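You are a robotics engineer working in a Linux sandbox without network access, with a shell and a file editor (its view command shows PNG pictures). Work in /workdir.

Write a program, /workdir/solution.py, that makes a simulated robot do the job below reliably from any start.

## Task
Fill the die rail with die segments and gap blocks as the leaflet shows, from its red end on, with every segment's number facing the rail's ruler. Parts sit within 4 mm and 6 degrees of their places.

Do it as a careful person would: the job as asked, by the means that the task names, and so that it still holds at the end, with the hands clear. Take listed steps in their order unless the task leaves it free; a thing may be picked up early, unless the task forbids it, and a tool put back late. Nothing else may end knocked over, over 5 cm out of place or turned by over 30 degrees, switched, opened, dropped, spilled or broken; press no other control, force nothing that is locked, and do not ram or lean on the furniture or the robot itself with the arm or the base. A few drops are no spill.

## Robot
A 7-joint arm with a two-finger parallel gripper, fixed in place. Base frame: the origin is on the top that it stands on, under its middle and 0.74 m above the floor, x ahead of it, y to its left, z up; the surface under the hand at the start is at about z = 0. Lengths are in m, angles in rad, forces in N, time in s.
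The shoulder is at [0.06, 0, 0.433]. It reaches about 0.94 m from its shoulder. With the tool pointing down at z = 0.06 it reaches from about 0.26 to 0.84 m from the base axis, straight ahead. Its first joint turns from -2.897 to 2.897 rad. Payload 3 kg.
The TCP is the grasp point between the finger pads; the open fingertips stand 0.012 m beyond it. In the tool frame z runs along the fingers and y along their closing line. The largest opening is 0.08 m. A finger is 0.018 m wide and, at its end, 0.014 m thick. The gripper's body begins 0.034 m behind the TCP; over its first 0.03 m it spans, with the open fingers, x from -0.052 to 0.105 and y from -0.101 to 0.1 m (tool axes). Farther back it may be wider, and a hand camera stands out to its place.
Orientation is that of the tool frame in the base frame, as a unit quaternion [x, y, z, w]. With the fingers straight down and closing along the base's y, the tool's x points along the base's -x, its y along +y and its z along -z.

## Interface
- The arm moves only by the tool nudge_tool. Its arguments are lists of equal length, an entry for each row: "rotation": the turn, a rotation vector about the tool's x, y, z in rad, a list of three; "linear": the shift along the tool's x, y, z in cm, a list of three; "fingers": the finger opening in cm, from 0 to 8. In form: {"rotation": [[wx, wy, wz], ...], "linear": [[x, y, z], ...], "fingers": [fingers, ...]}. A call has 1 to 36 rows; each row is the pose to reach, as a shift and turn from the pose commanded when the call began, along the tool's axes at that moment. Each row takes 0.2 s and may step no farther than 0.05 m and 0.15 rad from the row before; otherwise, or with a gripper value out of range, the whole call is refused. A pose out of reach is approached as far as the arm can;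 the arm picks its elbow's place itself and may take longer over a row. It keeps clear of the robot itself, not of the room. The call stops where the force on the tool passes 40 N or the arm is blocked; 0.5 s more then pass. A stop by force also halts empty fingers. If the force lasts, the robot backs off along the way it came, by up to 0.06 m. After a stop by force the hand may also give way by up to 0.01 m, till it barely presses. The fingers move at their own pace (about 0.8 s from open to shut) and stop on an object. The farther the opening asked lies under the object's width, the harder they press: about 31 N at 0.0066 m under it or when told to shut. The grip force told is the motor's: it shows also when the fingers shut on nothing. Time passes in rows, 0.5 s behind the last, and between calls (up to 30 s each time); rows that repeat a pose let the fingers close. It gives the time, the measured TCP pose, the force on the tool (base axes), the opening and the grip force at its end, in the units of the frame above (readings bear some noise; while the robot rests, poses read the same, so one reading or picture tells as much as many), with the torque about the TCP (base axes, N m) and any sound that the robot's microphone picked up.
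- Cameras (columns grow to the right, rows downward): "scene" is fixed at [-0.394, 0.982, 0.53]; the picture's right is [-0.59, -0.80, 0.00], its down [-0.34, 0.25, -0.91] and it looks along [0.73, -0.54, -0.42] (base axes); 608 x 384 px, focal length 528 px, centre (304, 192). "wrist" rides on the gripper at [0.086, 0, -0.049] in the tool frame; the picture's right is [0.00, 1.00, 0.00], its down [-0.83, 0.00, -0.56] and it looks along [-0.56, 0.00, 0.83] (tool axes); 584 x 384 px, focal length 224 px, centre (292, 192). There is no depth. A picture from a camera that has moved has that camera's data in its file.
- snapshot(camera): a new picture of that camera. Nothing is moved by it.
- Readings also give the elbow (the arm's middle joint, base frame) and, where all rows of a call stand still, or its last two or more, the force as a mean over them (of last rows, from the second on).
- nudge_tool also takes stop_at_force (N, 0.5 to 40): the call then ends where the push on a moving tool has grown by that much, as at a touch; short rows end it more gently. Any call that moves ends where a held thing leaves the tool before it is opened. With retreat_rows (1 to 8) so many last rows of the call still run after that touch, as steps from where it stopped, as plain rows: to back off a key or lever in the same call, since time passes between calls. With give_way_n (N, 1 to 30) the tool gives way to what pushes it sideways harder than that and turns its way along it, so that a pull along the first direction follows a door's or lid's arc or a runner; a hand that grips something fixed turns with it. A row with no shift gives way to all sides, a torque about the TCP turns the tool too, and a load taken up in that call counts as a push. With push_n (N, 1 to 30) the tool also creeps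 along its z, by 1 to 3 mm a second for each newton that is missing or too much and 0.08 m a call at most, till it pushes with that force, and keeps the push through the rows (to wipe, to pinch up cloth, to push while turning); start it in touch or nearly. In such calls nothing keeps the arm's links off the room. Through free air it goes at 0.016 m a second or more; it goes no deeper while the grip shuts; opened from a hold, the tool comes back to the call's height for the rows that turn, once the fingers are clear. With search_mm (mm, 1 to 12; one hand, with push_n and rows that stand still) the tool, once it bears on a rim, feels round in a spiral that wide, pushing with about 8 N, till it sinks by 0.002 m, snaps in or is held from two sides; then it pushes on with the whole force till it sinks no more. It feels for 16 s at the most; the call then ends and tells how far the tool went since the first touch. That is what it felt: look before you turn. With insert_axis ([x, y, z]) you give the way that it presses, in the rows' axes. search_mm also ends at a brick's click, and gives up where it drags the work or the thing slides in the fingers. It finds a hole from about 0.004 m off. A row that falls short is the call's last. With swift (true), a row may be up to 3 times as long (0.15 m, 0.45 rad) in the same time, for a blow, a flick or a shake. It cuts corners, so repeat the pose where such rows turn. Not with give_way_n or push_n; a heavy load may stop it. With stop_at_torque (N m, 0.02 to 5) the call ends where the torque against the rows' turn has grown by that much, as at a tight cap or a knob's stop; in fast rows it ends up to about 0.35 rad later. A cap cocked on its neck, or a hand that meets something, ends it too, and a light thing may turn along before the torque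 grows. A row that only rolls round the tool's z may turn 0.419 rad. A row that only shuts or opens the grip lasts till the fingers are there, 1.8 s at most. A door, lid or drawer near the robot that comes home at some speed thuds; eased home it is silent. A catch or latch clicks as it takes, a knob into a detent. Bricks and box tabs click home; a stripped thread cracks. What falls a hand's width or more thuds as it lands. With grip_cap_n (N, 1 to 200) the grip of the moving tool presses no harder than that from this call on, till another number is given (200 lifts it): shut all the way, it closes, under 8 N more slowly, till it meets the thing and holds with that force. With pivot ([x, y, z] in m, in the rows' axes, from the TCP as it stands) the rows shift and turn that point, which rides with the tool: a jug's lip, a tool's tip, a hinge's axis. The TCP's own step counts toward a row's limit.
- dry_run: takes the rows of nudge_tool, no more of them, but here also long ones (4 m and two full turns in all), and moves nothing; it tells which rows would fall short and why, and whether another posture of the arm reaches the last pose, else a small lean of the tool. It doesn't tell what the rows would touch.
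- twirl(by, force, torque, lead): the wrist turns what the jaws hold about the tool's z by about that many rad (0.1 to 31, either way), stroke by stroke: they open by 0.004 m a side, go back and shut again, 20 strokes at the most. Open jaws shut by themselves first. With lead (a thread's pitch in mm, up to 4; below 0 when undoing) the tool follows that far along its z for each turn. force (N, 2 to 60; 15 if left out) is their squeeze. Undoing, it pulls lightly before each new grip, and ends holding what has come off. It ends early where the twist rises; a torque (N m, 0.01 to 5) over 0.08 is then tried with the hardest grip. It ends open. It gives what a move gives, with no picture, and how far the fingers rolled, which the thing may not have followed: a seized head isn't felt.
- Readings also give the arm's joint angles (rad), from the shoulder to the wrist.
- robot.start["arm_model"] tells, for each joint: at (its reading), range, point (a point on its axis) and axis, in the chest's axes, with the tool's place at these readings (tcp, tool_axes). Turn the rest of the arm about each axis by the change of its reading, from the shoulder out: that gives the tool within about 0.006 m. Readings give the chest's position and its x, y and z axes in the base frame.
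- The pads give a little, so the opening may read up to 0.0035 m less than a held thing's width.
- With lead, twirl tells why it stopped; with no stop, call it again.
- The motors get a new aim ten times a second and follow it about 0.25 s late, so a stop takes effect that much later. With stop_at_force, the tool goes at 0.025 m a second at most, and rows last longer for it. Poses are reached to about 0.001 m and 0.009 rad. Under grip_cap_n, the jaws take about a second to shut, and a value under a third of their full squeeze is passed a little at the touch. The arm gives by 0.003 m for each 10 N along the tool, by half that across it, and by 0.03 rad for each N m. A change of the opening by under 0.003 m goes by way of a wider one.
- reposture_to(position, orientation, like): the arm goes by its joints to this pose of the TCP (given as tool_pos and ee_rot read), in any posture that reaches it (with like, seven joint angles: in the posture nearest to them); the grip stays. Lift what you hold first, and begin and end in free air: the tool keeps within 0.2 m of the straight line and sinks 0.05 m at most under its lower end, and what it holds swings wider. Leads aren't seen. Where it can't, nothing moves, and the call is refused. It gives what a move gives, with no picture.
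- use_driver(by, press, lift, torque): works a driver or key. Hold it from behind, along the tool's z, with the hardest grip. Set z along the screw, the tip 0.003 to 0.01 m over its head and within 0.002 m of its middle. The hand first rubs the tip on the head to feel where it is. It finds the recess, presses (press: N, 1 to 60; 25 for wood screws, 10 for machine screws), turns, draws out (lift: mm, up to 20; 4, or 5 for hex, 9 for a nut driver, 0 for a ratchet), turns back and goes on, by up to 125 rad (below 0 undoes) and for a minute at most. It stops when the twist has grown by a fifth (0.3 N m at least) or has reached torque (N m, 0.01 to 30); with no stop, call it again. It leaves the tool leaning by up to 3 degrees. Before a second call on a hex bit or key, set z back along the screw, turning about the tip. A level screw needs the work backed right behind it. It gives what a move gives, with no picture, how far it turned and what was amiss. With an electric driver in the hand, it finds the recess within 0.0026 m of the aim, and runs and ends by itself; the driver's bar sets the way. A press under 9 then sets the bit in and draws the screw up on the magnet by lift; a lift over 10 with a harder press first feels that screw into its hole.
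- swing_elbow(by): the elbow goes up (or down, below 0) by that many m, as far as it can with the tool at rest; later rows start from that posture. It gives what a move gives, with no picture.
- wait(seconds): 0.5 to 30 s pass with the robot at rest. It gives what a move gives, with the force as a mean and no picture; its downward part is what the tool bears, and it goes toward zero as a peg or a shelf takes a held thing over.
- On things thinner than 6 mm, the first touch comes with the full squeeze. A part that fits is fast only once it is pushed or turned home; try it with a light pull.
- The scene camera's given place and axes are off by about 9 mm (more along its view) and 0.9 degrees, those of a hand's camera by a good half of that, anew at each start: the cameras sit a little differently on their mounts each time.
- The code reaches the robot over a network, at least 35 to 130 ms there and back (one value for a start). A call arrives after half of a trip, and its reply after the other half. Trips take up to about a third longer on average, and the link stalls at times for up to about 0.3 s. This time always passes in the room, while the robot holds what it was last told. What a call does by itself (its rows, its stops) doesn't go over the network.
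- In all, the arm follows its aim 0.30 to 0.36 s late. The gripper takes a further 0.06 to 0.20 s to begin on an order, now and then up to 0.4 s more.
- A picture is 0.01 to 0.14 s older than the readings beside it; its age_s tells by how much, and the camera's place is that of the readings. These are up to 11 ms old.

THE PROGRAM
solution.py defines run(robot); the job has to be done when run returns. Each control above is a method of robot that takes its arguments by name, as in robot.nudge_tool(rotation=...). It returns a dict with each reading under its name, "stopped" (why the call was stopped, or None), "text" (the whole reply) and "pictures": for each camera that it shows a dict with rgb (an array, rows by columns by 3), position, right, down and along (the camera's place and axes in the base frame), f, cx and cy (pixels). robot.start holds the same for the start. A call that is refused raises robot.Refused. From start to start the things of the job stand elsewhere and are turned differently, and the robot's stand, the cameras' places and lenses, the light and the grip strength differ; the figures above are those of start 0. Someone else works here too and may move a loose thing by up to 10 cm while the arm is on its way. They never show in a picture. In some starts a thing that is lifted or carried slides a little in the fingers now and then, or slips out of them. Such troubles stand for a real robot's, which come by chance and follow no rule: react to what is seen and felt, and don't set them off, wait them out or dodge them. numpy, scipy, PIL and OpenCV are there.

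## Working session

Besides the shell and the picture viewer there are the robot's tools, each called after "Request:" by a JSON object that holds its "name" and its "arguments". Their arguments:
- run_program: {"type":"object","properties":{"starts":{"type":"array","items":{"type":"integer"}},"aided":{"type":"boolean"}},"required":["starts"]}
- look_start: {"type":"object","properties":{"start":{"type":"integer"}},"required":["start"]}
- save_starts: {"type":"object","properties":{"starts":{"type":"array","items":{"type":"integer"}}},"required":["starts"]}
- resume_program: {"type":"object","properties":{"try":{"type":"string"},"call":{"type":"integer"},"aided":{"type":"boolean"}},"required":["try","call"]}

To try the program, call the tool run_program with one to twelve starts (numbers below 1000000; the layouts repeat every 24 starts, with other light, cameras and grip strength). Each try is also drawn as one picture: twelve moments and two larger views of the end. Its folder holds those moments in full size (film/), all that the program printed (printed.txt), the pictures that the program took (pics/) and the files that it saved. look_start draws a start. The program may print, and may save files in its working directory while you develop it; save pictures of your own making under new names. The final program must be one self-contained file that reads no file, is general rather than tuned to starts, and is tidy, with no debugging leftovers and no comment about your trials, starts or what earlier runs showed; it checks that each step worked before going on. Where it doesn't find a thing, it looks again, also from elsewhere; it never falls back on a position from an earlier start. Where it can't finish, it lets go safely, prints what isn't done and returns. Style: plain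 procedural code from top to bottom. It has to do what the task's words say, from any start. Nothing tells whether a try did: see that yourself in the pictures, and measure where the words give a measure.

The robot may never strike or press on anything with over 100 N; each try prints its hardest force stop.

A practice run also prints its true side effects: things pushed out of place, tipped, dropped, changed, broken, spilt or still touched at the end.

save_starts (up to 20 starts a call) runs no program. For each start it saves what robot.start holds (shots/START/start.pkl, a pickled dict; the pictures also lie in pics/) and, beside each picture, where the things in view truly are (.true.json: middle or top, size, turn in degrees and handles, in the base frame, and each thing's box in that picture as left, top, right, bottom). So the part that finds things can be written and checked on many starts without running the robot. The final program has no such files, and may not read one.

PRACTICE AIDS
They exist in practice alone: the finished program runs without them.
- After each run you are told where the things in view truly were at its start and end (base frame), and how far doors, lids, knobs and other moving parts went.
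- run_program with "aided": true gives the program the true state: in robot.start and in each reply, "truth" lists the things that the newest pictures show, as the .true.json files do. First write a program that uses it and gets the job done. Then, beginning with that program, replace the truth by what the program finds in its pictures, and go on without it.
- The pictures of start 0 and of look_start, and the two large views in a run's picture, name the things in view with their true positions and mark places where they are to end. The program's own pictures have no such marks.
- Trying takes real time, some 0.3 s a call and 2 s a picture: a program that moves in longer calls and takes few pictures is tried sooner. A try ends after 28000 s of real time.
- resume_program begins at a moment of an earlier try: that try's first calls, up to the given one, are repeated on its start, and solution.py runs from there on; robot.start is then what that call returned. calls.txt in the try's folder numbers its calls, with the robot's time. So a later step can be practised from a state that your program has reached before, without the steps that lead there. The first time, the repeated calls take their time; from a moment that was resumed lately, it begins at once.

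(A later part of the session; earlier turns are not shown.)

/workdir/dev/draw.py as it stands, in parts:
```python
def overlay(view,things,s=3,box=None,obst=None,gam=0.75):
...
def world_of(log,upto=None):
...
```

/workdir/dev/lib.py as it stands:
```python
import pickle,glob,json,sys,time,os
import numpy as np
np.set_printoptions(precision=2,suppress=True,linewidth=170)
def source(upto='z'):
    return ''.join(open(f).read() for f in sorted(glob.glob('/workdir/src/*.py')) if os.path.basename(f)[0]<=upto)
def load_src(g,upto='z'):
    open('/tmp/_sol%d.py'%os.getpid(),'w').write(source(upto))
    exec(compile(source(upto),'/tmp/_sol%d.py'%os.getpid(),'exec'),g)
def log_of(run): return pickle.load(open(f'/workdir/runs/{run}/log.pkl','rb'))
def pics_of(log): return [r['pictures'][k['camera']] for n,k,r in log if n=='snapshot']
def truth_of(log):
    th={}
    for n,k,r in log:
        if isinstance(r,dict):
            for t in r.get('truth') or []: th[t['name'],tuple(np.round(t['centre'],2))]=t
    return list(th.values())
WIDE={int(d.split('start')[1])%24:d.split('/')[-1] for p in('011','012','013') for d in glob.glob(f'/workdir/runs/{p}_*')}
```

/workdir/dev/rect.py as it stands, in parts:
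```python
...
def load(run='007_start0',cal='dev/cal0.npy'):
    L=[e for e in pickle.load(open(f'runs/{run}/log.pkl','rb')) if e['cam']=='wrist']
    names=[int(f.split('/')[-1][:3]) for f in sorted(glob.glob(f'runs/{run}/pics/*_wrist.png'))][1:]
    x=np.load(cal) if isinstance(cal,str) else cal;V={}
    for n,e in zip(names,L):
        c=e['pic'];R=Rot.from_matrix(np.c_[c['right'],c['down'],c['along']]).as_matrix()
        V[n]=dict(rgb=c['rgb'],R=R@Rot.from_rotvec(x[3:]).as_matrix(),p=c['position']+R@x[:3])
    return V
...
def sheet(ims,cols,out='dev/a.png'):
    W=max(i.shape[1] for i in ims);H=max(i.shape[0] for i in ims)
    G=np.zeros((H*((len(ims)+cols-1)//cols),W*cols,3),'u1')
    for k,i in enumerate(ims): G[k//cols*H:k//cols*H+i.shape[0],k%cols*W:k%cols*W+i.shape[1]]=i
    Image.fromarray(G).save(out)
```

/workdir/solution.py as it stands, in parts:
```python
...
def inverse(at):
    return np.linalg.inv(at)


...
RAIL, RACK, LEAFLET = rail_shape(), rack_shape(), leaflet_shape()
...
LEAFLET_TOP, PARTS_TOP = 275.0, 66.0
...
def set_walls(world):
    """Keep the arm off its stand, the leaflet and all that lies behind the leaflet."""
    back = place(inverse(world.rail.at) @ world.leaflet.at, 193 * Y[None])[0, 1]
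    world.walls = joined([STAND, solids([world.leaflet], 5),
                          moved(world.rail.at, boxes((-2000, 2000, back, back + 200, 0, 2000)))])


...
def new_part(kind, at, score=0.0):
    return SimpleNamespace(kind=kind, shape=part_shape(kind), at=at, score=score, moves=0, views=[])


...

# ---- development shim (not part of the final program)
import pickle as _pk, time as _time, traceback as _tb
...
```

```bash
cd /workdir && cat dev/draw.py dev/rect.py | head -130; cut -c1-170 runs/016_start75/out.txt | sed -n 1,130p
```

```text
def overlay(view,things,s=3,box=None,obst=None,gam=0.75):
    im=cv2.resize((255*(np.clip(getattr(view,'raw',view.rgb),0,255)/255)**gam).astype('u1'),None,fx=s,fy=s,interpolation=cv2.INTER_CUBIC)
    ob=solids(things,-0.6) if obst is None else obst
    for t in things:
        rim=visible_rim(view,t,ob)
        for u in project(view,place(t.at,rim[:,0]))[0]:
            cv2.circle(im,tuple(int(round(v)) for v in (u+.5)*s-.5),1,(255,0,255),-1)
    if box is not None:
        x0,y0,x1,y1=[max(int(v*s),0) for v in box]; im=im[y0:y1,x0:x1]
    return np.ascontiguousarray(im)
def world007():
    w=SimpleNamespace(mount=np.eye(4),views=[])
    for e in pickle.load(open('/workdir/runs/007_start0/log.pkl','rb')):
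        if e['cam']!='wrist': continue
        s=e['state'];w.tool=pose(np.array(s['tool_pos'])*1000,Rotation.from_quat(s['ee_rot']).as_rotvec(degrees=True));w.gap=s['finger_gap']*1000
        v=view_from(w,e['pic']);v.raw=e['pic']['rgb'];w.views.append(v)
    return w
def world_of(log,upto=None):
    st=log[0][2];w=SimpleNamespace(mount=np.eye(4),views=[],mat=MAT,arm=arm_from(st),held=None,opening=80.)
    for n,k,r in log[:upto]:
        if not isinstance(r,dict): continue
        if 'tool_pos' in r: note(w,r)
        if 'wrist' in (r.get('pictures') or {}):
            v=view_from(w,r['pictures']['wrist']);v.raw=r['pictures']['wrist']['rgb'];w.views.append(v)
    c=st['pictures']['scene'];w.look=1000*(c['position']+c['along']*(0.1-c['position'][2])/c['along'][2])
    return w
def true_fixtures(log):
    th=truth_of(log);d={t['name'].split()[0]:t for t in th}
    if 'teal' in d: t=d['teal'];c=flat(*np.array(t['centre'][:2])*1000,t['yaw'])@flat(-430,-115,0.)
    elif 'pink' in d: t=d['pink'];c=flat(*np.array(t['centre'][:2])*1000,t['yaw'])@flat(240,-115,0.)
    else: return None
    lf=d.get('leaflet')
    return c@flat(-134,0,0.),c@flat(-270,115,0.),c@flat(270,115,0.),None if lf is None else flat(*np.array(lf['centre'][:2])*1000,lf['yaw'])@flat(0,-96.5,0.)
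def err(a,b):
    d=inverse(b)@a;return np.r_[d[:2,3],(turn_of(d)[2]+90)%180-90]
def fixed_world(run):
    log=log_of(run);w=world_of(log);w.views=w.views[1:];w.mount,ats=pickle.load(open(f'/workdir/runs/{run}/fix.pkl','rb'))
    w.fixtures=[SimpleNamespace(shape=s,at=a) for s,a in zip((RAIL,LEAFLET,RACK,RACK),ats)];w.rail,w.leaflet=w.fixtures[:2];w.racks=w.fixtures[2:]
    for v in w.views: v.at=v.given@w.mount
    w.truth=[t for t in truth_of(log) if t['name']!='leaflet'];w.parts=[];set_walls(w);w.floor=PARTS_TOP
    return w
def true_part(t,side=1):
    kind=t['name'].split()[0];sh=part_shape(kind)
    return SimpleNamespace(kind=kind,shape=sh,at=flat(*np.array(t['centre'][:2])*1000,t['yaw'],t['centre'][2]*1000)@pose(turn=side*t['tilt']*X)@pose(-sh.top/2*Z))
def crop(view,things,c,half=45,size=220,obst=None):
    m,dp=project(view,c);r=half*view.focal/dp;s=size/(2*r)
    M=np.array([[s,0,size/2-s*m[0]],[0,s,size/2-s*m[1]]])
    im=cv2.warpAffine((255*(np.clip(getattr(view,'raw',view.rgb),0,255)/255)**.7).astype('u1'),M,(size,size),flags=cv2.INTER_CUBIC)
    for t in things:
        rim=visible_rim(view,t,solids([t],-.6) if obst is None else obst)
        if len(rim):
            for u in project(view,place(t.at,rim[:,0]))[0]:
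                q=M@np.r_[u,1];cv2.circle(im,(int(round(q[0])),int(round(q[1]))),0,(255,0,255),-1)
    return im
def differs(a,b):
    if a.kind!=b.kind: return True
    d=inverse(a.at)@b.at;t=length(turn_of(d))
    if a.kind=='gap': t=min(t,length(turn_of(d@pose(turn=180*Z))))
    return t>35
import pickle,numpy as np,cv2,sys,glob
from scipy.spatial.transform import Rotation as Rot
from PIL import Image
def load(run='007_start0',cal='dev/cal0.npy'):
    L=[e for e in pickle.load(open(f'runs/{run}/log.pkl','rb')) if e['cam']=='wrist']
    names=[int(f.split('/')[-1][:3]) for f in sorted(glob.glob(f'runs/{run}/pics/*_wrist.png'))][1:]
    x=np.load(cal) if isinstance(cal,str) else cal;V={}
    for n,e in zip(names,L):
        c=e['pic'];R=Rot.from_matrix(np.c_[c['right'],c['down'],c['along']]).as_matrix()
        V[n]=dict(rgb=c['rgb'],R=R@Rot.from_rotvec(x[3:]).as_matrix(),p=c['position']+R@x[:3])
    return V
def proj(v,P):
    q=(P-v['p'])@v['R'];return q[...,:2]/q[...,2:]*224+[291.5,191.5]
def rect(v,o,u,w,ur,wr,s=6,step=10,gam=1.0,label=''):
    a,b=np.meshgrid(np.arange(ur[0],ur[1],1/s),np.arange(wr[1],wr[0],-1/s))
    P=(np.array(o)+a[...,None]*np.array(u)+b[...,None]*np.array(w))/1000
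    q=proj(v,P).astype('f4');im=cv2.remap(v['rgb'],q[...,0],q[...,1],cv2.INTER_CUBIC)
    im=(255*(im/255.)**gam).astype('u1');g=im.copy()
    for k in range(int(np.ceil(ur[0]/step))*step,int(ur[1]),step):
        x=int(round((k-ur[0])*s));cv2.line(g,(x,0),(x,9999),(255,0,0),1);cv2.putText(im,str(k),(x+1,10),0,0.35,(255,255,0));cv2.putText(g,str(k),(x+1,10),0,0.35,(255,255,0))
    for k in range(int(np.ceil(wr[0]/step))*step,int(wr[1]),step):
        y=int(round((wr[1]-k)*s));cv2.line(g,(0,y),(9999,y),(255,0,0),1);cv2.putText(im,str(k),(0,y-1),0,0.35,(255,255,0));cv2.putText(g,str(k),(0,y-1),0,0.35,(255,255,0))
    im=cv2.addWeighted(im,.7,g,.3,0);cv2.putText(im,label,(30,25),0,0.5,(255,0,255));return im
def sheet(ims,cols,out='dev/a.png'):
    W=max(i.shape[1] for i in ims);H=max(i.shape[0] for i in ims)
    G=np.zeros((H*((len(ims)+cols-1)//cols),W*cols,3),'u1')
    for k,i in enumerate(ims): G[k//cols*H:k//cols*H+i.shape[0],k%cols*W:k%cols*W+i.shape[1]]=i
    Image.fromarray(G).save(out)
found 0.94
found 1.01
found 0.8
found 0.96
found 0.94
survey 9 [-0.3  1.   2.4] [ 0.37 -0.27 -0.42]
  ink red [0.12 0.46]
  ink white [0.06 0.25]
  ink gap [0.05 0.35]
  ink blue [0.1  0.36]
  ink orange [0.2 0.3]
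  ink green [0.05 0.31]
  ink gap [0.06 0.37]
  ink purple [0.05 0.43]
  ink black [0.1  0.35]
spot 2.9 [146.  72.   0.]
  guess 2 green 7.0 [('black', np.float64(5.5))] [152.  77.  22.] 1.0
spot 2.8 [-142.  198.    0.]
  guess 2 red 11.3 [('pink', np.float64(9.7))] [-157.  208.   22.] 1.0
spot 2.8 [-220.  -42.    0.]
  guess 2 gap 6.5 [('gap', np.float64(5.3))] [-226.  -38.   22.] 1.0
spot 2.8 [158. 132.   0.]
  guess 2 white 6.3 [('white', np.float64(5.6))] [158. 135.  22.] 1.0
  guess 3 white 6.4 [('white', np.float64(5.4))] [158. 135.  22.] 1.0
spot 2.9 [230. 186.   0.]
  guess 3 purple 6.9 [('purple', np.float64(5.8))] [225. 183.  22.] 1.0
spot 2.7 [542. 282.   0.]
  guess 2 black 8.2 [('black', np.float64(7.5))] [536. 276.  22.] 1.0
  guess 3 black 8.5 [('black', np.float64(7.9))] [536. 276.  22.] 1.0
  guess 4 black 8.4 [('black', np.float64(7.6))] [535. 277.  22.] 1.0
spot 2.9 [464. 216.   0.]
  guess 4 gap 7.0 [('gap', np.float64(5.2))] [456. 220.  22.] 1.0
spot 2.7 [ 8. 72.  0.]
  guess 3 blue 6.7 [('black', np.float64(4.1))] [-1. 60. 22.] 1.0
spot 2.3 [-112.  102.    0.]
  guess 3 pink 7.5 [('blue', np.float64(4.3))] [-105.  115.   31.] 1.0
spot 2.3 [-106. -102.    0.]
  guess 2 orange 5.6 [('orange', np.float64(4.2))] [-108. -100.   22.] 1.0
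spot 1.0 [-220.  -30.    0.]
  guess 2 gap 0.0 [('teal', np.float64(0.0))] [-219.  -33.   13.] 0.0
spot 1.0 [ 8. 84.  0.]
  guess 4 white 0.2 [('white', np.float64(0.2))] [ 7. 72. 16.] 0.0
spot 1.0 [464. 228.   0.]
  guess 4 gap -0.0 [('gap', np.float64(-0.1))] [451. 216.  13.] 0.0
spot 1.0 [218. 186.   0.]
  guess 3 teal 0.1 [('white', np.float64(0.1))] [230. 186.  16.] 0.0
spot 1.0 [146.  84.   0.]
  guess 4 gap 0.1 [('gap', np.float64(0.0))] [152.  85.  16.] 0.0
stock 30 ['green', 'red', 'gap', 'white', 'purple', 'black', 'gap', 'blue', 'pink', 'orange']
0 red Y tilt 0 [ 0.  0. 29.] op 46.0 rail 0 cost 0.3 call 88
  confirm red 10.6 red 10.4 shift 0.7
  at grip [-1.   0.7 -0.2] [-0.2  0.2 -0.1] [1.1 1.1 1.3]
  gripped 31.8 32.0 [0.03 0.25 0.04]
  lifted 32.2 [ 0.1 -0.3 -3.8]
  in hand [-2.4  0.   2. ] [ 0.   2.1 -0. ] 0.35
  lowered 4.0 0 [ 0.2 -0.5 -0. ] [-0.5  0.5 -4.5]
  slid True [ 2.6 -0.4  1. ] [-0.7  1.4 -3.4]
  confirm red 3.6 red 3.6 shift 1.5
1 white Y tilt 0 [ 3.  0. 35.] op 39.0 rail 0 cost 0.8 call 108
  confirm white 5.7 white 5.7 shift 0.0
  at grip [-0.7  1.   0.3] [0.  0.5 0.1] [-0.8  0.2  0. ]
  gripped 32.3 32.0 [ 0.15 -0.32  0.29]
  lifted 32.3 [ 0.4 -0.4 -2.6]
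  in hand [ 6.9  0.  -5.5] [-0.  -6.1  0. ] 0.42
  in hand [-1.5  0.   0.4] [ 0.   0.8 -0. ] 0.49
  set down [-0.9 -1.1  6.3] [0.4 0.5 0.2]
  in hand [-0.7 -0.   0.9] [0.  0.7 0. ] 0.46
  set down [0.2 1.  5.8] [-0.5  0.6 -0.4]
  in hand [ 0.7  0.  -0.1] [ 0.  -0.5 -0. ] 0.45
  set down [-0.6 -0.   5.6] [ 0.  -0.1  0.3]
spot 2.8 [   8. -192.    0.]
  guess 2 white 5.1 [('white', np.float64(4.5))] [   8. -185.   22.] 1.0
1 white Y tilt 0 [ 3.  0. 29.] op 46.0 rail 0 cost 0.2 call 138
  confirm white 4.8 white 4.7 shift 1.1
  at grip [-0.7  0.  -0. ] [-0.3  0.   0.1] [-0.6  1.2 -0.2]
  gripped 31.9 32.0 [ 0.05 -0.02  0.44]
  lifted 31.9 [ 0.3  0.  -1.5]
  in hand [-1.   0.   0.1] [0.  0.4 0. ] 0.63
  lowered 4.0 0 [-0.6 -0.   0.1] [-0.1 -0.3 -1.5]
  slid False [-0.4  0.1  0.4] [-2.7 -2.1  0.1]
  confirm white -0.4 black 0.4 shift 1.5
spot 2.8 [230. 186.   0.]
  guess 2 purple 6.9 [('purple', np.float64(5.8))] [225. 184.  22.] 1.0
spot 2.8 [158.  78.   0.]
  guess 2 green 7.9 [('green', np.float64(6.2))] [152.  78.  22.] 1.0
spot 2.8 [ 2. 72.  0.]
  guess 2 blue 8.6 [('pink', np.float64(6.0))] [-1. 61. 22.] 1.0
spot 2.8 [452. 222.   0.]
  guess 2 gap 7.1 [('gap', np.float64(5.7))] [456. 220.  22.] 1.0
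spot 2.9 [530. 270.   0.]
  guess 2 black 8.1 [('black', np.float64(6.8))] [536. 276.  22.] 1.0
spot 2.7 [-226.  -30.    0.]
  guess 2 gap 6.4 [('gap', np.float64(4.9))] [-226.  -38.   22.] 1.0
spot 2.5 [-112.  -96.    0.]
  guess 2 orange 4.5 [('orange', np.float64(3.5))] [-108.  -99.   22.] 1.0
spot 2.0 [-112.   96.    0.]
  guess 2 pink 6.5 [('pink', np.float64(3.6))] [-106.  115.   31.] 1.0
spot 1.5 [566. 108.   0.]
  guess 2 teal 4.8 [('white', np.float64(3.7))] [564. 115.  31.] 1.0
spot 1.1 [ 2. 84.  0.]
  guess 2 pink 0.5 [('red', np.float64(0.4))] [-6. 90. 19.] 0.7
spot 1.0 [464. 222.   0.]
  guess 3 gap -0.1 [('gap', np.float64(-0.1))] [453. 221.  22.] 1.0
spot 1.0 [158.  90.   0.]
  guess 3 gap 0.0 [('gap', np.float64(0.0))] [155.  75.  16.] 0.0
spot 1.0 [542. 270.   0.]
  guess 2 green 0.1 [('gap', np.float64(0.1))] [533. 274.  15.] 0.0
spot 2.7 [-220.  -42.    0.]
  guess 2 gap 6.6 [('gap', np.float64(5.3))] [-226.  -38.   22.] 1.0
spot 2.7 [230. 186.   0.]
  guess 2 purple 6.6 [('purple', np.float64(5.5))] [224. 184.  22.] 1.0
spot 2.7 [146.  72.   0.]
  guess 2 green 7.4 [('green', np.float64(5.3))] [152.  77.  22.] 1.0
spot 2.7 [542. 264.   0.]
  guess 2 black 8.5 [('black', np.float64(8.0))] [536. 277.  22.] 1.0
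  guess 3 black 8.3 [('black', np.float64(7.5))] [536. 277.  22.] 1.0
  guess 4 black 8.3 [('black', np.float64(7.6))] [536. 277.  22.] 1.0
spot 2.9 [464. 222.   0.]
  guess 4 gap 7.1 [('gap', np.float64(5.1))] [456. 220.  22.] 1.0
spot 2.5 [ 8. 66.  0.]
  guess 2 blue 9.7 [('blue', np.float64(7.5))] [-2. 61. 22.] 1.0
spot 2.4 [-118.  -96.    0.]
  guess 2 orange 4.8 [('orange', np.float64(3.6))] [-108. -100.   22.] 1.0
spot 2.4 [-112.  102.    0.]
  guess 2 pink 9.6 [('pink', np.float64(6.5))] [-106.  115.   31.] 1.0
spot 1.4 [ 38. -30.   0.]
  guess 2 red 7.4 [('pink', np.float64(5.4))] [25.  2. 45.] 1.0
spot 1.3 [560. 102.   0.]
  guess 2 teal 4.7 [('white', np.float64(3.9))] [565. 114.  31.] 1.0
spot 1.0 [464. 234.   0.]
```

```bash
cd /workdir && ls -la runs/016_start75 runs/016_start90 | head -40; df -h . /tmp; free -m; sed -n 1,125p runs/016_start75/calls.txt | cut -c1-200 | sed -n 85,125p
```

```text
runs/016_start75:
total 573896
drwxr-xr-x  4 agent agent      4096 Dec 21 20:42 .
drwxr-xr-x 50 agent agent      4096 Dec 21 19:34 ..
-rw-r--r--  1 agent agent     58997 Jan  1  1970 calls.txt
drwxr-xr-x  2 agent agent      4096 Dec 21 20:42 film
-rw-r--r--  1 agent agent   1486812 Jan  1  1970 film.png
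-rw-r--r--  1 agent agent 585892391 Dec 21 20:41 log.pkl
-rw-r--r--  1 agent agent     46706 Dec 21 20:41 out.txt
drwxr-xr-x  2 agent agent     69632 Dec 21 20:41 pics
-rw-r--r--  1 agent agent        52 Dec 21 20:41 printed.txt
-rw-r--r--  1 agent agent     74345 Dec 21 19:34 solution.py

runs/016_start90:
total 96320
drwxr-xr-x  4 agent agent     4096 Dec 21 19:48 .
drwxr-xr-x 50 agent agent     4096 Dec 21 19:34 ..
-rw-r--r--  1 agent agent     8310 Jan  1  1970 calls.txt
drwxr-xr-x  2 agent agent     4096 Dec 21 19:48 film
-rw-r--r--  1 agent agent  1328564 Jan  1  1970 film.png
-rw-r--r--  1 agent agent 97164477 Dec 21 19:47 log.pkl
-rw-r--r--  1 agent agent    12325 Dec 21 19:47 out.txt
drwxr-xr-x  2 agent agent    12288 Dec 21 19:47 pics
-rw-r--r--  1 agent agent       51 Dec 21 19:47 printed.txt
-rw-r--r--  1 agent agent    74345 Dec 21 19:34 solution.py
Filesystem      Size  Used Avail Use% Mounted on
/dev/vda        252G  3.1G   79G   4% /
/dev/vda        252G  3.1G   79G   4% /
               total        used        free      shared  buff/cache   available
Mem:            3987         263        3824          13          47        3724
Swap:              0           0           0
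85 173.6 s reposture_to
86 175.1 s reposture_to
87 175.2 s snapshot
88 186.6 s nudge_tool
89 188.5 s reposture_to
90 190.2 s reposture_to
91 190.3 s snapshot
92 195.1 s nudge_tool
93 196.2 s nudge_tool
94 197.8 s nudge_tool
95 200.3 s nudge_tool
96 201.4 s reposture_to
97 204.2 s reposture_to
98 206.9 s reposture_to
99 207.0 s snapshot
100 208.2 s nudge_tool
101 209.3 s nudge_tool
102 210.4 s nudge_tool
103 215.2 s nudge_tool
104 217.1 s nudge_tool
105 218.6 s nudge_tool
106 220.7 s nudge_tool
107 220.8 s snapshot
108 223.8 s nudge_tool
109 228.7 s reposture_to
110 228.8 s snapshot
111 233.7 s nudge_tool
112 234.8 s nudge_tool
113 236.5 s nudge_tool
114 239.2 s nudge_tool
115 240.9 s reposture_to
116 241.0 s snapshot
117 242.9 s reposture_to
118 243.1 s snapshot
119 244.4 s nudge_tool
120 248.3 s nudge_tool
121 249.5 s nudge_tool
122 250.8 s reposture_to
123 250.9 s snapshot
124 252.3 s nudge_tool
125 256.2 s nudge_tool
```

```bash
cd /workdir && python - <<'E'
import pickle
for r in ('016_start75','016_start90'):
    L=pickle.load(open(f'runs/{r}/log.pkl','rb'))
    pickle.dump(L[:200],open(f'runs/{r}/log.pkl','wb'))
    if r.endswith('75'):
        for i in range(91,128):
            n,k,rep=L[i]
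            if not isinstance(rep,dict): print(i,n,rep);continue
            t=[(x['name'],[round(v*1000,1) for x2 in [x] for v in x2['centre']],x.get('yaw'),x.get('tilt')) for x in rep.get('truth') or [] if x['name'].split()[0] in('red','white')]
            print(i,n,rep.get('stopped'),rep.get('tool_pos'),rep.get('finger_gap'),rep.get('contact_force'),rep.get('wrist_torque'),t)
        print(L[102][2]['text']); print(L[104][2]['text']);print(L[99][2]['truth'][0])
E
ls runs/016_start75/pics | sed -n 55,90p
```

```text
91 snapshot None None None None None [('red die segment', [753.0, 155.0, 21.0], 44.0, 0), ('white die segment', [478.0, -18.0, 21.0], -158.0, 0)]
92 nudge_tool None [0.7527, 0.1546, 0.0302] 0.0458 [0.0, -1.0, -0.2] [0.0, -0.01, -0.03] [('red die segment', [753.0, 155.0, 21.0], 44.0, 0), ('white die segment', [478.0, -18.0, 21.0], -158.0, 0)]
93 nudge_tool None [0.7532, 0.156, 0.0292] 0.0458 [1.1, 1.1, 1.3] [-0.01, 0.03, -0.03] [('red die segment', [753.0, 155.0, 21.0], 44.0, 0), ('white die segment', [478.0, -18.0, 21.0], -158.0, 0)]
94 nudge_tool None [0.7532, 0.1559, 0.0292] 0.0318 [-0.7, 0.0, -0.2] [0.02, 0.01, 0.03] [('red die segment', [752.0, 155.0, 21.0], 44.0, 0), ('white die segment', [478.0, -18.0, 21.0], -158.0, 0)]
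95 nudge_tool None [0.7539, 0.1529, 0.1078] 0.0322 [0.1, -0.3, -3.8] [-0.02, -0.03, 0.03] [('red die segment', [753.0, 152.0, 100.0], 44.0, 0), ('white die segment', [478.0, -18.0, 21.0], -158.0, 0)]
96 reposture_to None [0.7535, 0.1522, 0.1464] 0.0322 [0.1, 0.3, -4.0] [-0.01, 0.0, -0.02] [('red die segment', [753.0, 151.0, 138.0], 44.0, 0), ('white die segment', [478.0, -18.0, 21.0], -158.0, 0)]
97 reposture_to None [0.6331, 0.1691, 0.1175] 0.0322 [-0.1, 0.8, -3.9] [0.01, -0.04, 0.02] [('red die segment', [634.0, 168.0, 109.0], 133.0, 1), ('white die segment', [478.0, -18.0, 21.0], -158.0, 0)]
98 reposture_to None [0.4773, 0.1726, 0.1074] 0.0322 [-0.2, -0.5, -4.4] [0.03, -0.02, -0.05] [('red die segment', [478.0, 173.0, 99.0], -135.0, 0), ('white die segment', [478.0, -18.0, 21.0], -158.0, 0)]
99 snapshot None None None None None [('red die segment', [478.0, 173.0, 99.0], -135.0, 0), ('white die segment', [478.0, -18.0, 21.0], -158.0, 0)]
100 nudge_tool None [0.4784, 0.1736, 0.1094] 0.0322 [-0.2, 0.2, -4.1] [0.02, 0.03, 0.01] [('red die segment', [479.0, 174.0, 101.0], -134.0, 2), ('white die segment', [478.0, -18.0, 21.0], -158.0, 0)]
101 nudge_tool None [0.4754, 0.171, 0.109] 0.0321 [1.5, 0.7, -4.1] [0.0, -0.01, 0.03] [('red die segment', [476.0, 172.0, 101.0], -135.0, 2), ('white die segment', [478.0, -18.0, 21.0], -158.0, 0)]
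102 nudge_tool None [0.476, 0.1703, 0.1097] 0.0321 [-0.2, -0.1, -4.8] [0.03, -0.01, -0.02] [('red die segment', [476.0, 171.0, 102.0], -135.0, 2), ('white die segment', [478.0, -18.0, 21.0], -158.0, 0)]
103 nudge_tool None [0.4755, 0.1709, 0.0547] 0.0321 [-0.5, 0.5, -4.5] [0.02, -0.02, -0.04] [('red die segment', [476.0, 171.0, 47.0], -135.0, 2), ('white die segment', [478.0, -18.0, 21.0], -158.0, 0)]
104 nudge_tool stopped in row 7: the force on the tool changed by as much as was asked; the commanded pose now lies on the row's line, as far along as the tool got [0.4762, 0.172, 0.0551] 0.0321 [-0.7, 1.4, -3.4] [-0.01, 0.02, -0.05] [('red die segment', [477.0, 172.0, 47.0], -135.0, 2), ('white die segment', [478.0, -18.0, 21.0], -158.0, 0)]
105 nudge_tool None [0.4767, 0.1713, 0.0549] 0.039 [0.2, -0.3, 0.3] [0.0, -0.01, -0.01] [('red die segment', [477.0, 172.0, 43.0], -135.0, 0), ('white die segment', [478.0, -18.0, 21.0], -158.0, 0)]
106 nudge_tool None [0.4786, 0.1728, 0.1102] 0.039 [0.1, -0.5, -0.6] [0.01, -0.01, -0.01] [('red die segment', [477.0, 172.0, 43.0], -135.0, 0), ('white die segment', [478.0, -18.0, 21.0], -158.0, 0)]
107 snapshot None None None None None [('red die segment', [477.0, 172.0, 43.0], -135.0, 0), ('white die segment', [478.0, -18.0, 21.0], -158.0, 0)]
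108 nudge_tool None [0.4786, 0.1728, 0.1101] 0.039 [0.4, 0.2, 0.6] [0.01, 0.03, 0.01] [('red die segment', [477.0, 172.0, 43.0], -135.0, 0), ('white die segment', [478.0, -18.0, 21.0], -158.0, 0)]
109 reposture_to None [0.4756, -0.0187, 0.115] 0.039 [-0.7, -0.3, -0.8] [0.02, 0.0, -0.04] [('red die segment', [477.0, 172.0, 43.0], -135.0, 0), ('white die segment', [478.0, -18.0, 21.0], -158.0, 0)]
110 snapshot None None None None None [('red die segment', [477.0, 172.0, 43.0], -135.0, 0), ('white die segment', [478.0, -18.0, 21.0], -158.0, 0)]
111 nudge_tool None [0.4756, -0.0194, 0.0358] 0.039 [-0.5, 0.5, 0.8] [-0.03, 0.01, -0.02] [('red die segment', [477.0, 172.0, 43.0], -135.0, 0), ('white die segment', [478.0, -18.0, 21.0], -158.0, 0)]
112 nudge_tool None [0.4759, -0.0174, 0.0347] 0.039 [-0.8, 0.2, 0.0] [0.02, 0.01, -0.01] [('red die segment', [477.0, 172.0, 43.0], -135.0, 0), ('white die segment', [478.0, -18.0, 21.0], -158.0, 0)]
113 nudge_tool None [0.4758, -0.0175, 0.0347] 0.0323 [0.2, -0.3, 0.3] [0.0, 0.0, -0.02] [('red die segment', [477.0, 172.0, 43.0], -135.0, 0), ('white die segment', [478.0, -17.0, 21.0], -158.0, 1)]
114 nudge_tool None [0.4752, -0.0195, 0.1148] 0.0323 [0.4, -0.4, -2.6] [0.0, 0.01, -0.01] [('red die segment', [477.0, 172.0, 43.0], -135.0, 0), ('white die segment', [477.0, -19.0, 101.0], -158.0, 1)]
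115 reposture_to None [0.4503, 0.146, 0.1131] 0.0323 [-0.4, 0.0, -2.5] [-0.04, -0.02, 0.02] [('red die segment', [477.0, 172.0, 43.0], -135.0, 0), ('white die segment', [452.0, 147.0, 100.0], -135.0, 1)]
116 snapshot None None None None None [('red die segment', [477.0, 172.0, 43.0], -135.0, 0), ('white die segment', [452.0, 147.0, 100.0], -135.0, 1)]
117 reposture_to None [0.36, 0.3177, 0.1082] 0.0323 [-0.8, 0.6, -1.5] [0.01, 0.0, -0.01] [('red die segment', [477.0, 172.0, 43.0], -135.0, 0), ('white die segment', [361.0, 318.0, 95.0], -135.0, 6)]
118 snapshot None None None None None [('red die segment', [477.0, 172.0, 43.0], -135.0, 0), ('white die segment', [361.0, 318.0, 95.0], -135.0, 6)]
119 nudge_tool None [0.3597, 0.3161, 0.1098] 0.0323 [1.2, 0.2, -0.7] [0.01, 0.03, 0.01] [('red die segment', [477.0, 172.0, 43.0], -135.0, 0), ('white die segment', [360.0, 317.0, 96.0], -135.0, 5)]
120 nudge_tool None [0.3593, 0.318, 0.0366] 0.0323 [-0.4, 0.2, -2.1] [-0.02, 0.01, 0.01] [('red die segment', [477.0, 172.0, 43.0], -135.0, 0), ('white die segment', [360.0, 319.0, 23.0], -135.0, 5)]
121 nudge_tool stopped in row 3: the force on the tool changed by as much as was asked; the commanded pose now lies on the row's line, as far along as the tool got [0.3591, 0.3181, 0.0354] 0.0323 [0.4, 0.5, 0.2] [0.02, 0.0, -0.02] [('red die segment', [477.0, 172.0, 43.0], -135.0, 0), ('white die segment', [360.0, 319.0, 22.0], -135.0, 5)]
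122 reposture_to None [0.3592, 0.3166, 0.1085] 0.0323 [0.4, 0.7, -2.2] [-0.03, -0.01, 0.02] [('red die segment', [477.0, 172.0, 43.0], -135.0, 0), ('white die segment', [360.0, 317.0, 95.0], -135.0, 5)]
123 snapshot None None None None None [('red die segment', [477.0, 172.0, 43.0], -135.0, 0), ('white die segment', [360.0, 317.0, 95.0], -135.0, 5)]
124 nudge_tool None [0.3584, 0.3162, 0.1113] 0.0323 [0.4, -0.3, -1.8] [0.04, 0.01, -0.05] [('red die segment', [477.0, 172.0, 43.0], -135.0, 0), ('white die segment', [360.0, 317.0, 97.0], -135.0, 5)]
125 nudge_tool None [0.36, 0.3164, 0.0371] 0.032 [-1.2, -0.4, -2.4] [0.03, 0.03, -0.02] [('red die segment', [477.0, 172.0, 43.0], -135.0, 0), ('white die segment', [361.0, 317.0, 23.0], -135.0, 5)]
126 nudge_tool stopped in row 5: the force on the tool changed by as much as was asked; the commanded pose now lies on the row's line, as far along as the tool got [0.3593, 0.3156, 0.0358] 0.032 [-0.5, 0.6, -0.4] [0.01, 0.01, 0.02] [('red die segment', [477.0, 172.0, 43.0], -135.0, 0), ('white die segment', [360.0, 316.0, 22.0], -135.0, 5)]
127 reposture_to None [0.3589, 0.3164, 0.1103] 0.032 [0.2, 0.7, -2.6] [-0.03, 0.03, -0.01] [('red die segment', [477.0, 172.0, 43.0], -135.0, 0), ('white die segment', [360.0, 317.0, 97.0], -135.0, 5)]
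time_s: 210.4
tool_pos: [0.476, 0.1703, 0.1097]
ee_rot: [0.923, 0.383, -0.017, 0.008]
contact_force: [-0.2, -0.1, -4.8]
wrist_torque: [0.03, -0.01, -0.02]
finger_gap: 0.0321
finger_force: 20.2
joint angles: [0.213, 0.463, 0.126, 2.48, -0.307, 0.246, -3.302]
elbow: [0.268, 0.0575, 0.6803]
joints allow a turn about the tool's z of: [6.283, -0.873]
chest position: [0.0002, 0.0001, 0.4327]
chest axes: [[1.0, 0.0, -0.0001], [0.0, 1.0, 0.0], [0.0001, 0.0, 1.0]]
time_s: 217.1
tool_pos: [0.4762, 0.172, 0.0551]
ee_rot: [0.924, 0.383, -0.012, 0.011]
contact_force: [-0.7, 1.4, -3.4]
wrist_torque: [-0.01, 0.02, -0.05]
finger_gap: 0.0321
finger_force: 20.0
joint angles: [0.29, 0.634, 0.04, 2.412, -0.375, 0.129, -3.231]
elbow: [0.3035, 0.0786, 0.6381]
joints allow a turn about the tool's z of: [6.283, -0.873]
chest position: [0.0002, 0.0001, 0.4327]
chest axes: [[1.0, 0.0, -0.0001], [0.0, 1.0, 0.0], [0.0001, 0.0, 1.0]]
stopped in row 7: the force on the tool changed by as much as was asked; the commanded pose now lies on the row's line, as far along as the tool got
{'name': 'red die segment', 'centre': [0.478, 0.173, 0.099], 'size': [0.05, 0.032, 0.042], 'yaw': -135.0, 'tilt': 0, 'foot_top_z': [0.078, 0.12]}
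096_wrist.json
096_wrist.png
098_wrist.json
098_wrist.png
1001_wrist.json
1001_wrist.png
1004_wrist.json
1004_wrist.png
1007_wrist.json
1007_wrist.png
1009_wrist.json
1009_wrist.png
1011_wrist.json
1011_wrist.png
1014_wrist.json
1014_wrist.png
1017_wrist.json
1017_wrist.png
1020_wrist.json
1020_wrist.png
1025_wrist.json
1025_wrist.png
102_wrist.json
102_wrist.png
1032_wrist.json
1032_wrist.png
1034_wrist.json
1034_wrist.png
1037_wrist.json
1037_wrist.png
1039_wrist.json
1039_wrist.png
1041_wrist.json
1041_wrist.png
1043_wrist.json
1043_wrist.png
```

```bash
cd /workdir && cat > dev/t_v.py <<'E'
import sys;sys.path.insert(0,'dev')
from lib import *
from rect import sheet
load_src(globals());exec(open('dev/draw.py').read())
log=log_of(sys.argv[1]);ims=[]
idx=[i for i,(n,k,r) in enumerate(log) if n=='snapshot']
print(idx[-40:])
for i in eval(sys.argv[2]):
    im=log[i][2]['pictures']['wrist']['rgb'][130:384,160:424]
    im=cv2.resize((255*(im/255)**.7).astype('u1'),None,fx=1.8,fy=1.8,interpolation=cv2.INTER_CUBIC);cv2.putText(im,str(i),(5,20),0,.7,(255,255,0));ims.append(im)
sheet(ims,3)
E
python dev/t_v.py 016_start75 '[91,99,107,116,118,149]'
```

```text
[68, 70, 74, 76, 78, 81, 83, 87, 91, 99, 107, 110, 116, 118, 123, 128, 135, 137, 140, 145, 153, 155, 158, 160, 162, 166, 168, 170, 172, 176, 178, 181, 183, 186, 188, 190, 192, 195, 197, 199]Traceback (most recent call last):
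  File "/workdir/dev/t_v.py", line 9, in <module>
    im=log[i][2]['pictures']['wrist']['rgb'][130:384,160:424]
       ~~~~~~~~~~~~~~~~~~~~~^^^^^^^^^
KeyError: 'wrist'
```

```bash
cd /workdir && python dev/t_v.py 016_start75 '[91,99,107,116,145,153]' >/dev/null
```

```text
(no output)
```

View /workdir/dev/a.png

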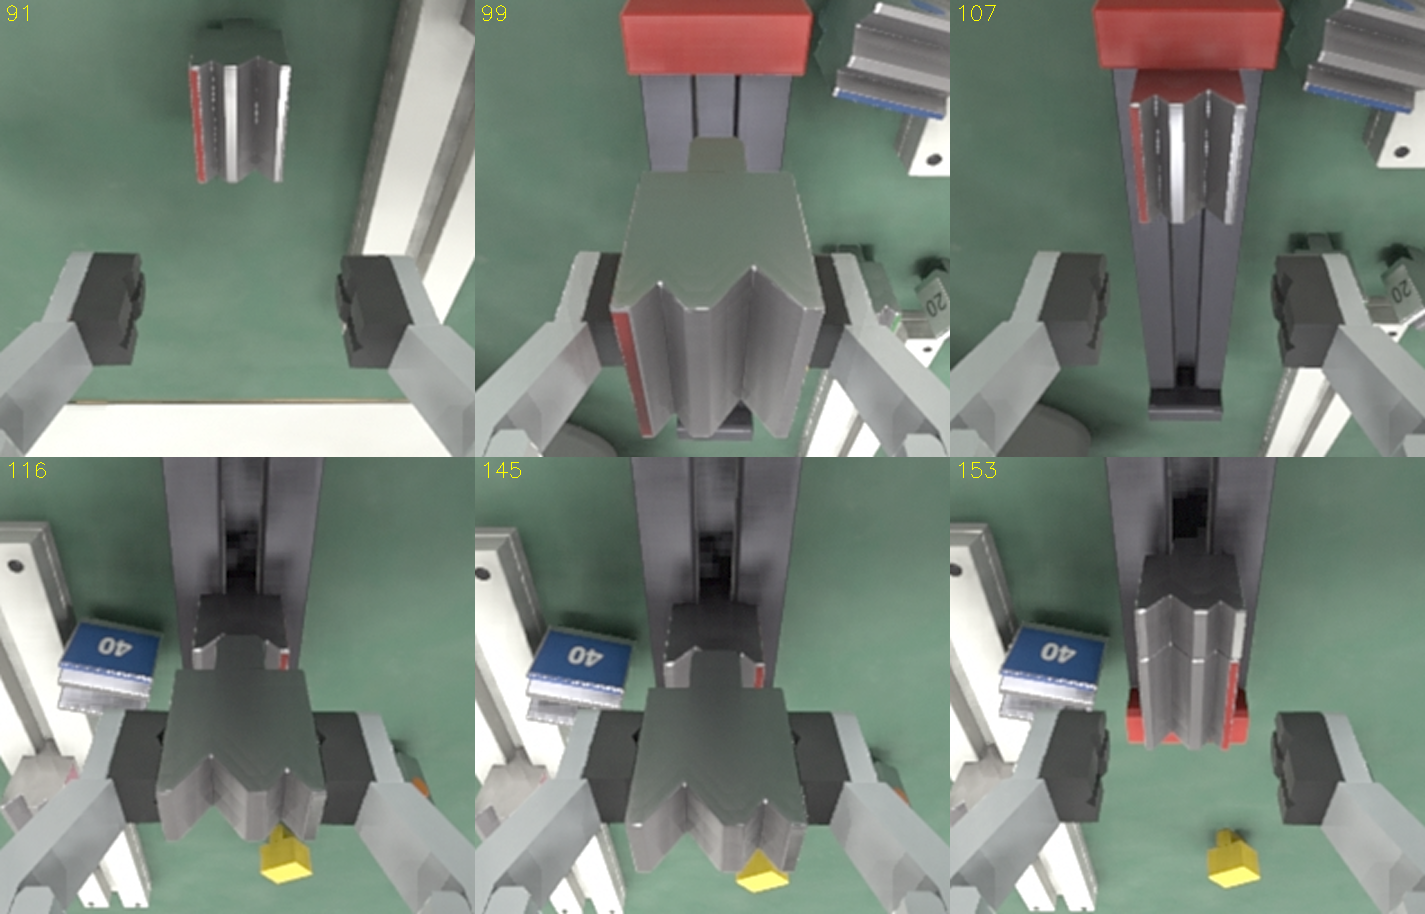

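```bash
cd /workdir && cat > dev/replay.py <<'E'
# replays an old run with its own solution.py and stores light world states per call in states.pkl
import sys,pickle,numpy as np,io,contextlib
run_=sys.argv[1];log=pickle.load(open(f'runs/{run_}/log.pkl','rb'))
src=open(f'runs/{run_}/solution.py').read().split('# ---- development shim')[0]
g={};exec(src,g);W=[];states={}
_n=g['note']
def note(world,reply):
    if not W: W.append(world)
    return _n(world,reply)
g['note']=note
class R:
    class Refused(Exception): pass
    def __init__(s): s.start=log[0][2];s.log=[0]
    def __getattr__(s,name):
        def call(**k):
            i=len(s.log);w=W[0]
            if i>=len(log): raise StopIteration
            states[i]=dict(mount=w.mount.copy(),fix=[f.at.copy() for f in w.fixtures],parts=[(p.kind,p.at.copy()) for p in w.parts],held=w.held and w.held.kind,hold=getattr(w,'hold',None))
            assert log[i][0]==name,(i,name,log[i][0]);s.log.append(0)
            if not isinstance(log[i][2],dict): raise R.Refused()
            return log[i][2]
        return call
try:
    with contextlib.redirect_stdout(io.StringIO()): g['run'](R())
except (StopIteration,AssertionError) as e: print('end',repr(e),len(states))
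pickle.dump(states,open(f'runs/{run_}/states.pkl','wb'))
E
python dev/replay.py 016_start75 & python dev/replay.py 016_start90; wait
cat >> dev/draw.py <<'E'
_logs={}
def world_at(run,i):
    """world as it was just after call i (states are taken just before it)"""
    if run not in _logs: _logs.clear();_logs[run]=log_of(run),pickle.load(open(f'/workdir/runs/{run}/states.pkl','rb'))
    log,S=_logs[run];s=S[i];w=world_of(log,i+1);w.camera=inverse(w.tool)@w.views[-1].given;w.views=w.views[1:];w.mount=s['mount']
    w.fixtures=[SimpleNamespace(shape=sh,at=a) for sh,a in zip((RAIL,LEAFLET,RACK,RACK),s['fix'])];w.rail,w.leaflet=w.fixtures[:2];w.racks=w.fixtures[2:]
    for v in w.views: v.at=v.given@w.mount
    w.parts=[new_part(*p) for p in s['parts']];w.hold=s['hold'];w.held=s['held'] and next(p for p in w.parts if p.kind==s['held']);set_walls(w);w.floor=PARTS_TOP
    w.truth=log[i][2].get('truth');w.log=log
    return w
E
cat > dev/t_h.py <<'E'
import sys;sys.path.insert(0,'dev')
from lib import *
from rect import sheet
load_src(globals());exec(open('dev/draw.py').read())
ims=[]
for i in eval(sys.argv[2]):
    w=world_at(sys.argv[1],i);p=w.held;p.at=w.tool@w.hold
    ims.append(overlay(w.views[-1],[p],4,(210,190,380,384)))
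sheet(ims,2)
E
python dev/t_h.py 016_start75 '[99,145]'
```

```text
end StopIteration() 199Traceback (most recent call last):
  File "<string>", line 1020, in <genexpr>
  File "<string>", line 693, in look_at
  File "<string>", line 500, in travel
  File "/workdir/dev/replay.py", line 17, in call
    if i>=len(log): raise StopIteration
                    ^^^^^^^^^^^^^^^^^^^
StopIteration

The above exception was the direct cause of the following exception:

Traceback (most recent call last):
  File "/workdir/dev/replay.py", line 24, in <module>
    with contextlib.redirect_stdout(io.StringIO()): g['run'](R())
                                                    ~~~~~~~~^^^^^
  File "<string>", line 1465, in run
  File "<string>", line 1442, in fill_rail
  File "<string>", line 1060, in take_stock
  File "<string>", line 1043, in find_parts
  File "<string>", line 1020, in identify
RuntimeError: generator raised StopIteration
Traceback (most recent call last):
  File "/workdir/dev/t_h.py", line 7, in <module>
    w=world_at(sys.argv[1],i);p=w.held;p.at=w.tool@w.hold
  File "<string>", line 63, in world_at
FileNotFoundError: [Errno 2] No such file or directory: '/workdir/runs/016_start75/states.pkl'
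```

View /workdir/dev/a.png

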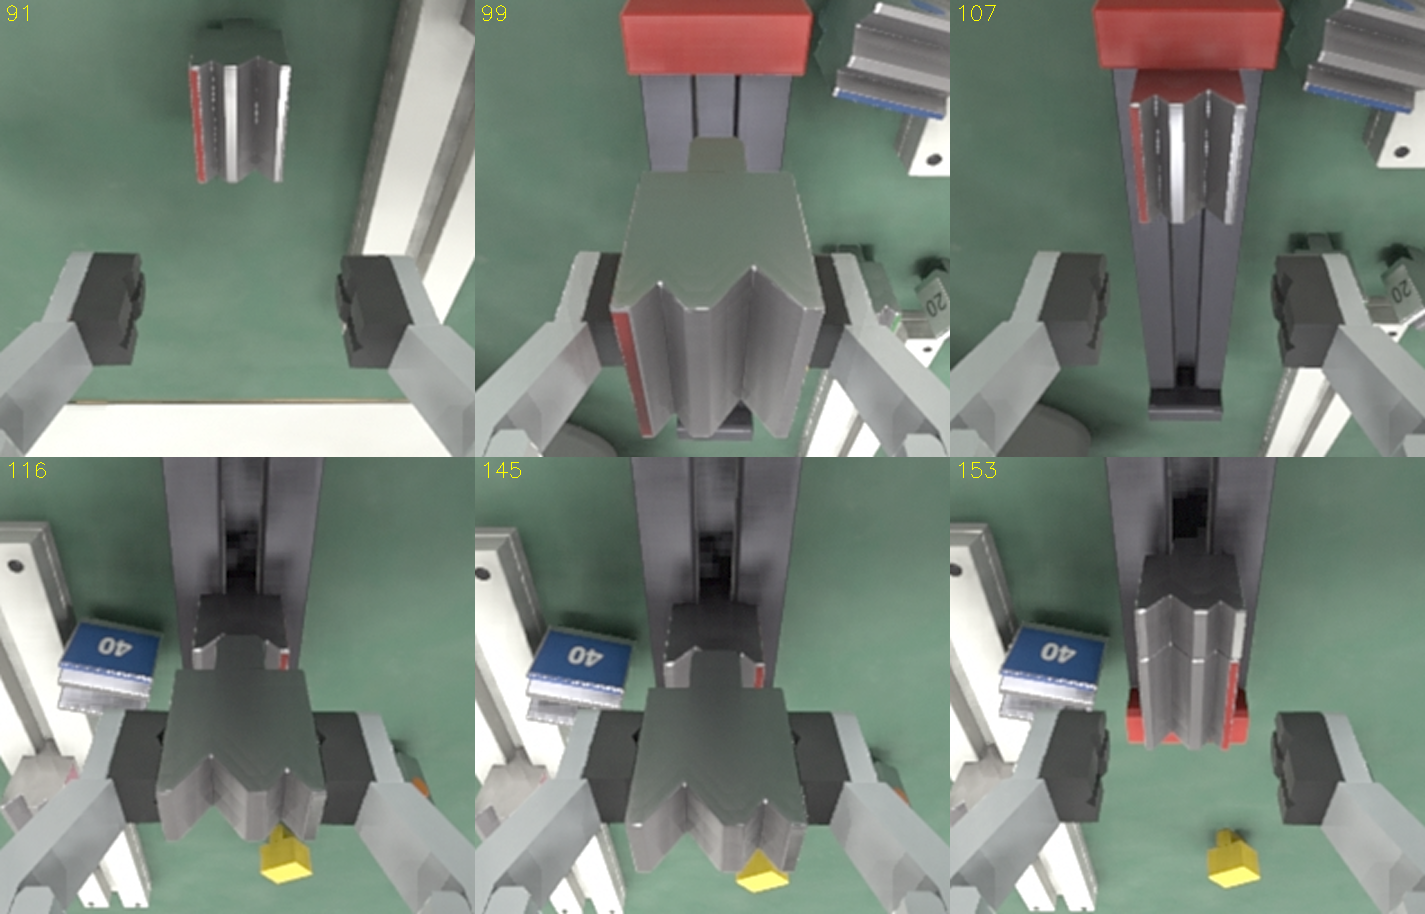

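```bash
cd /workdir && sed -i 's/raise StopIteration/raise EOFError/; s/except (StopIteration,/except (EOFError,/' dev/replay.py && python dev/replay.py 016_start75 && python dev/t_h.py 016_start75 '[99,145]'
```

```text
end EOFError() 199
```

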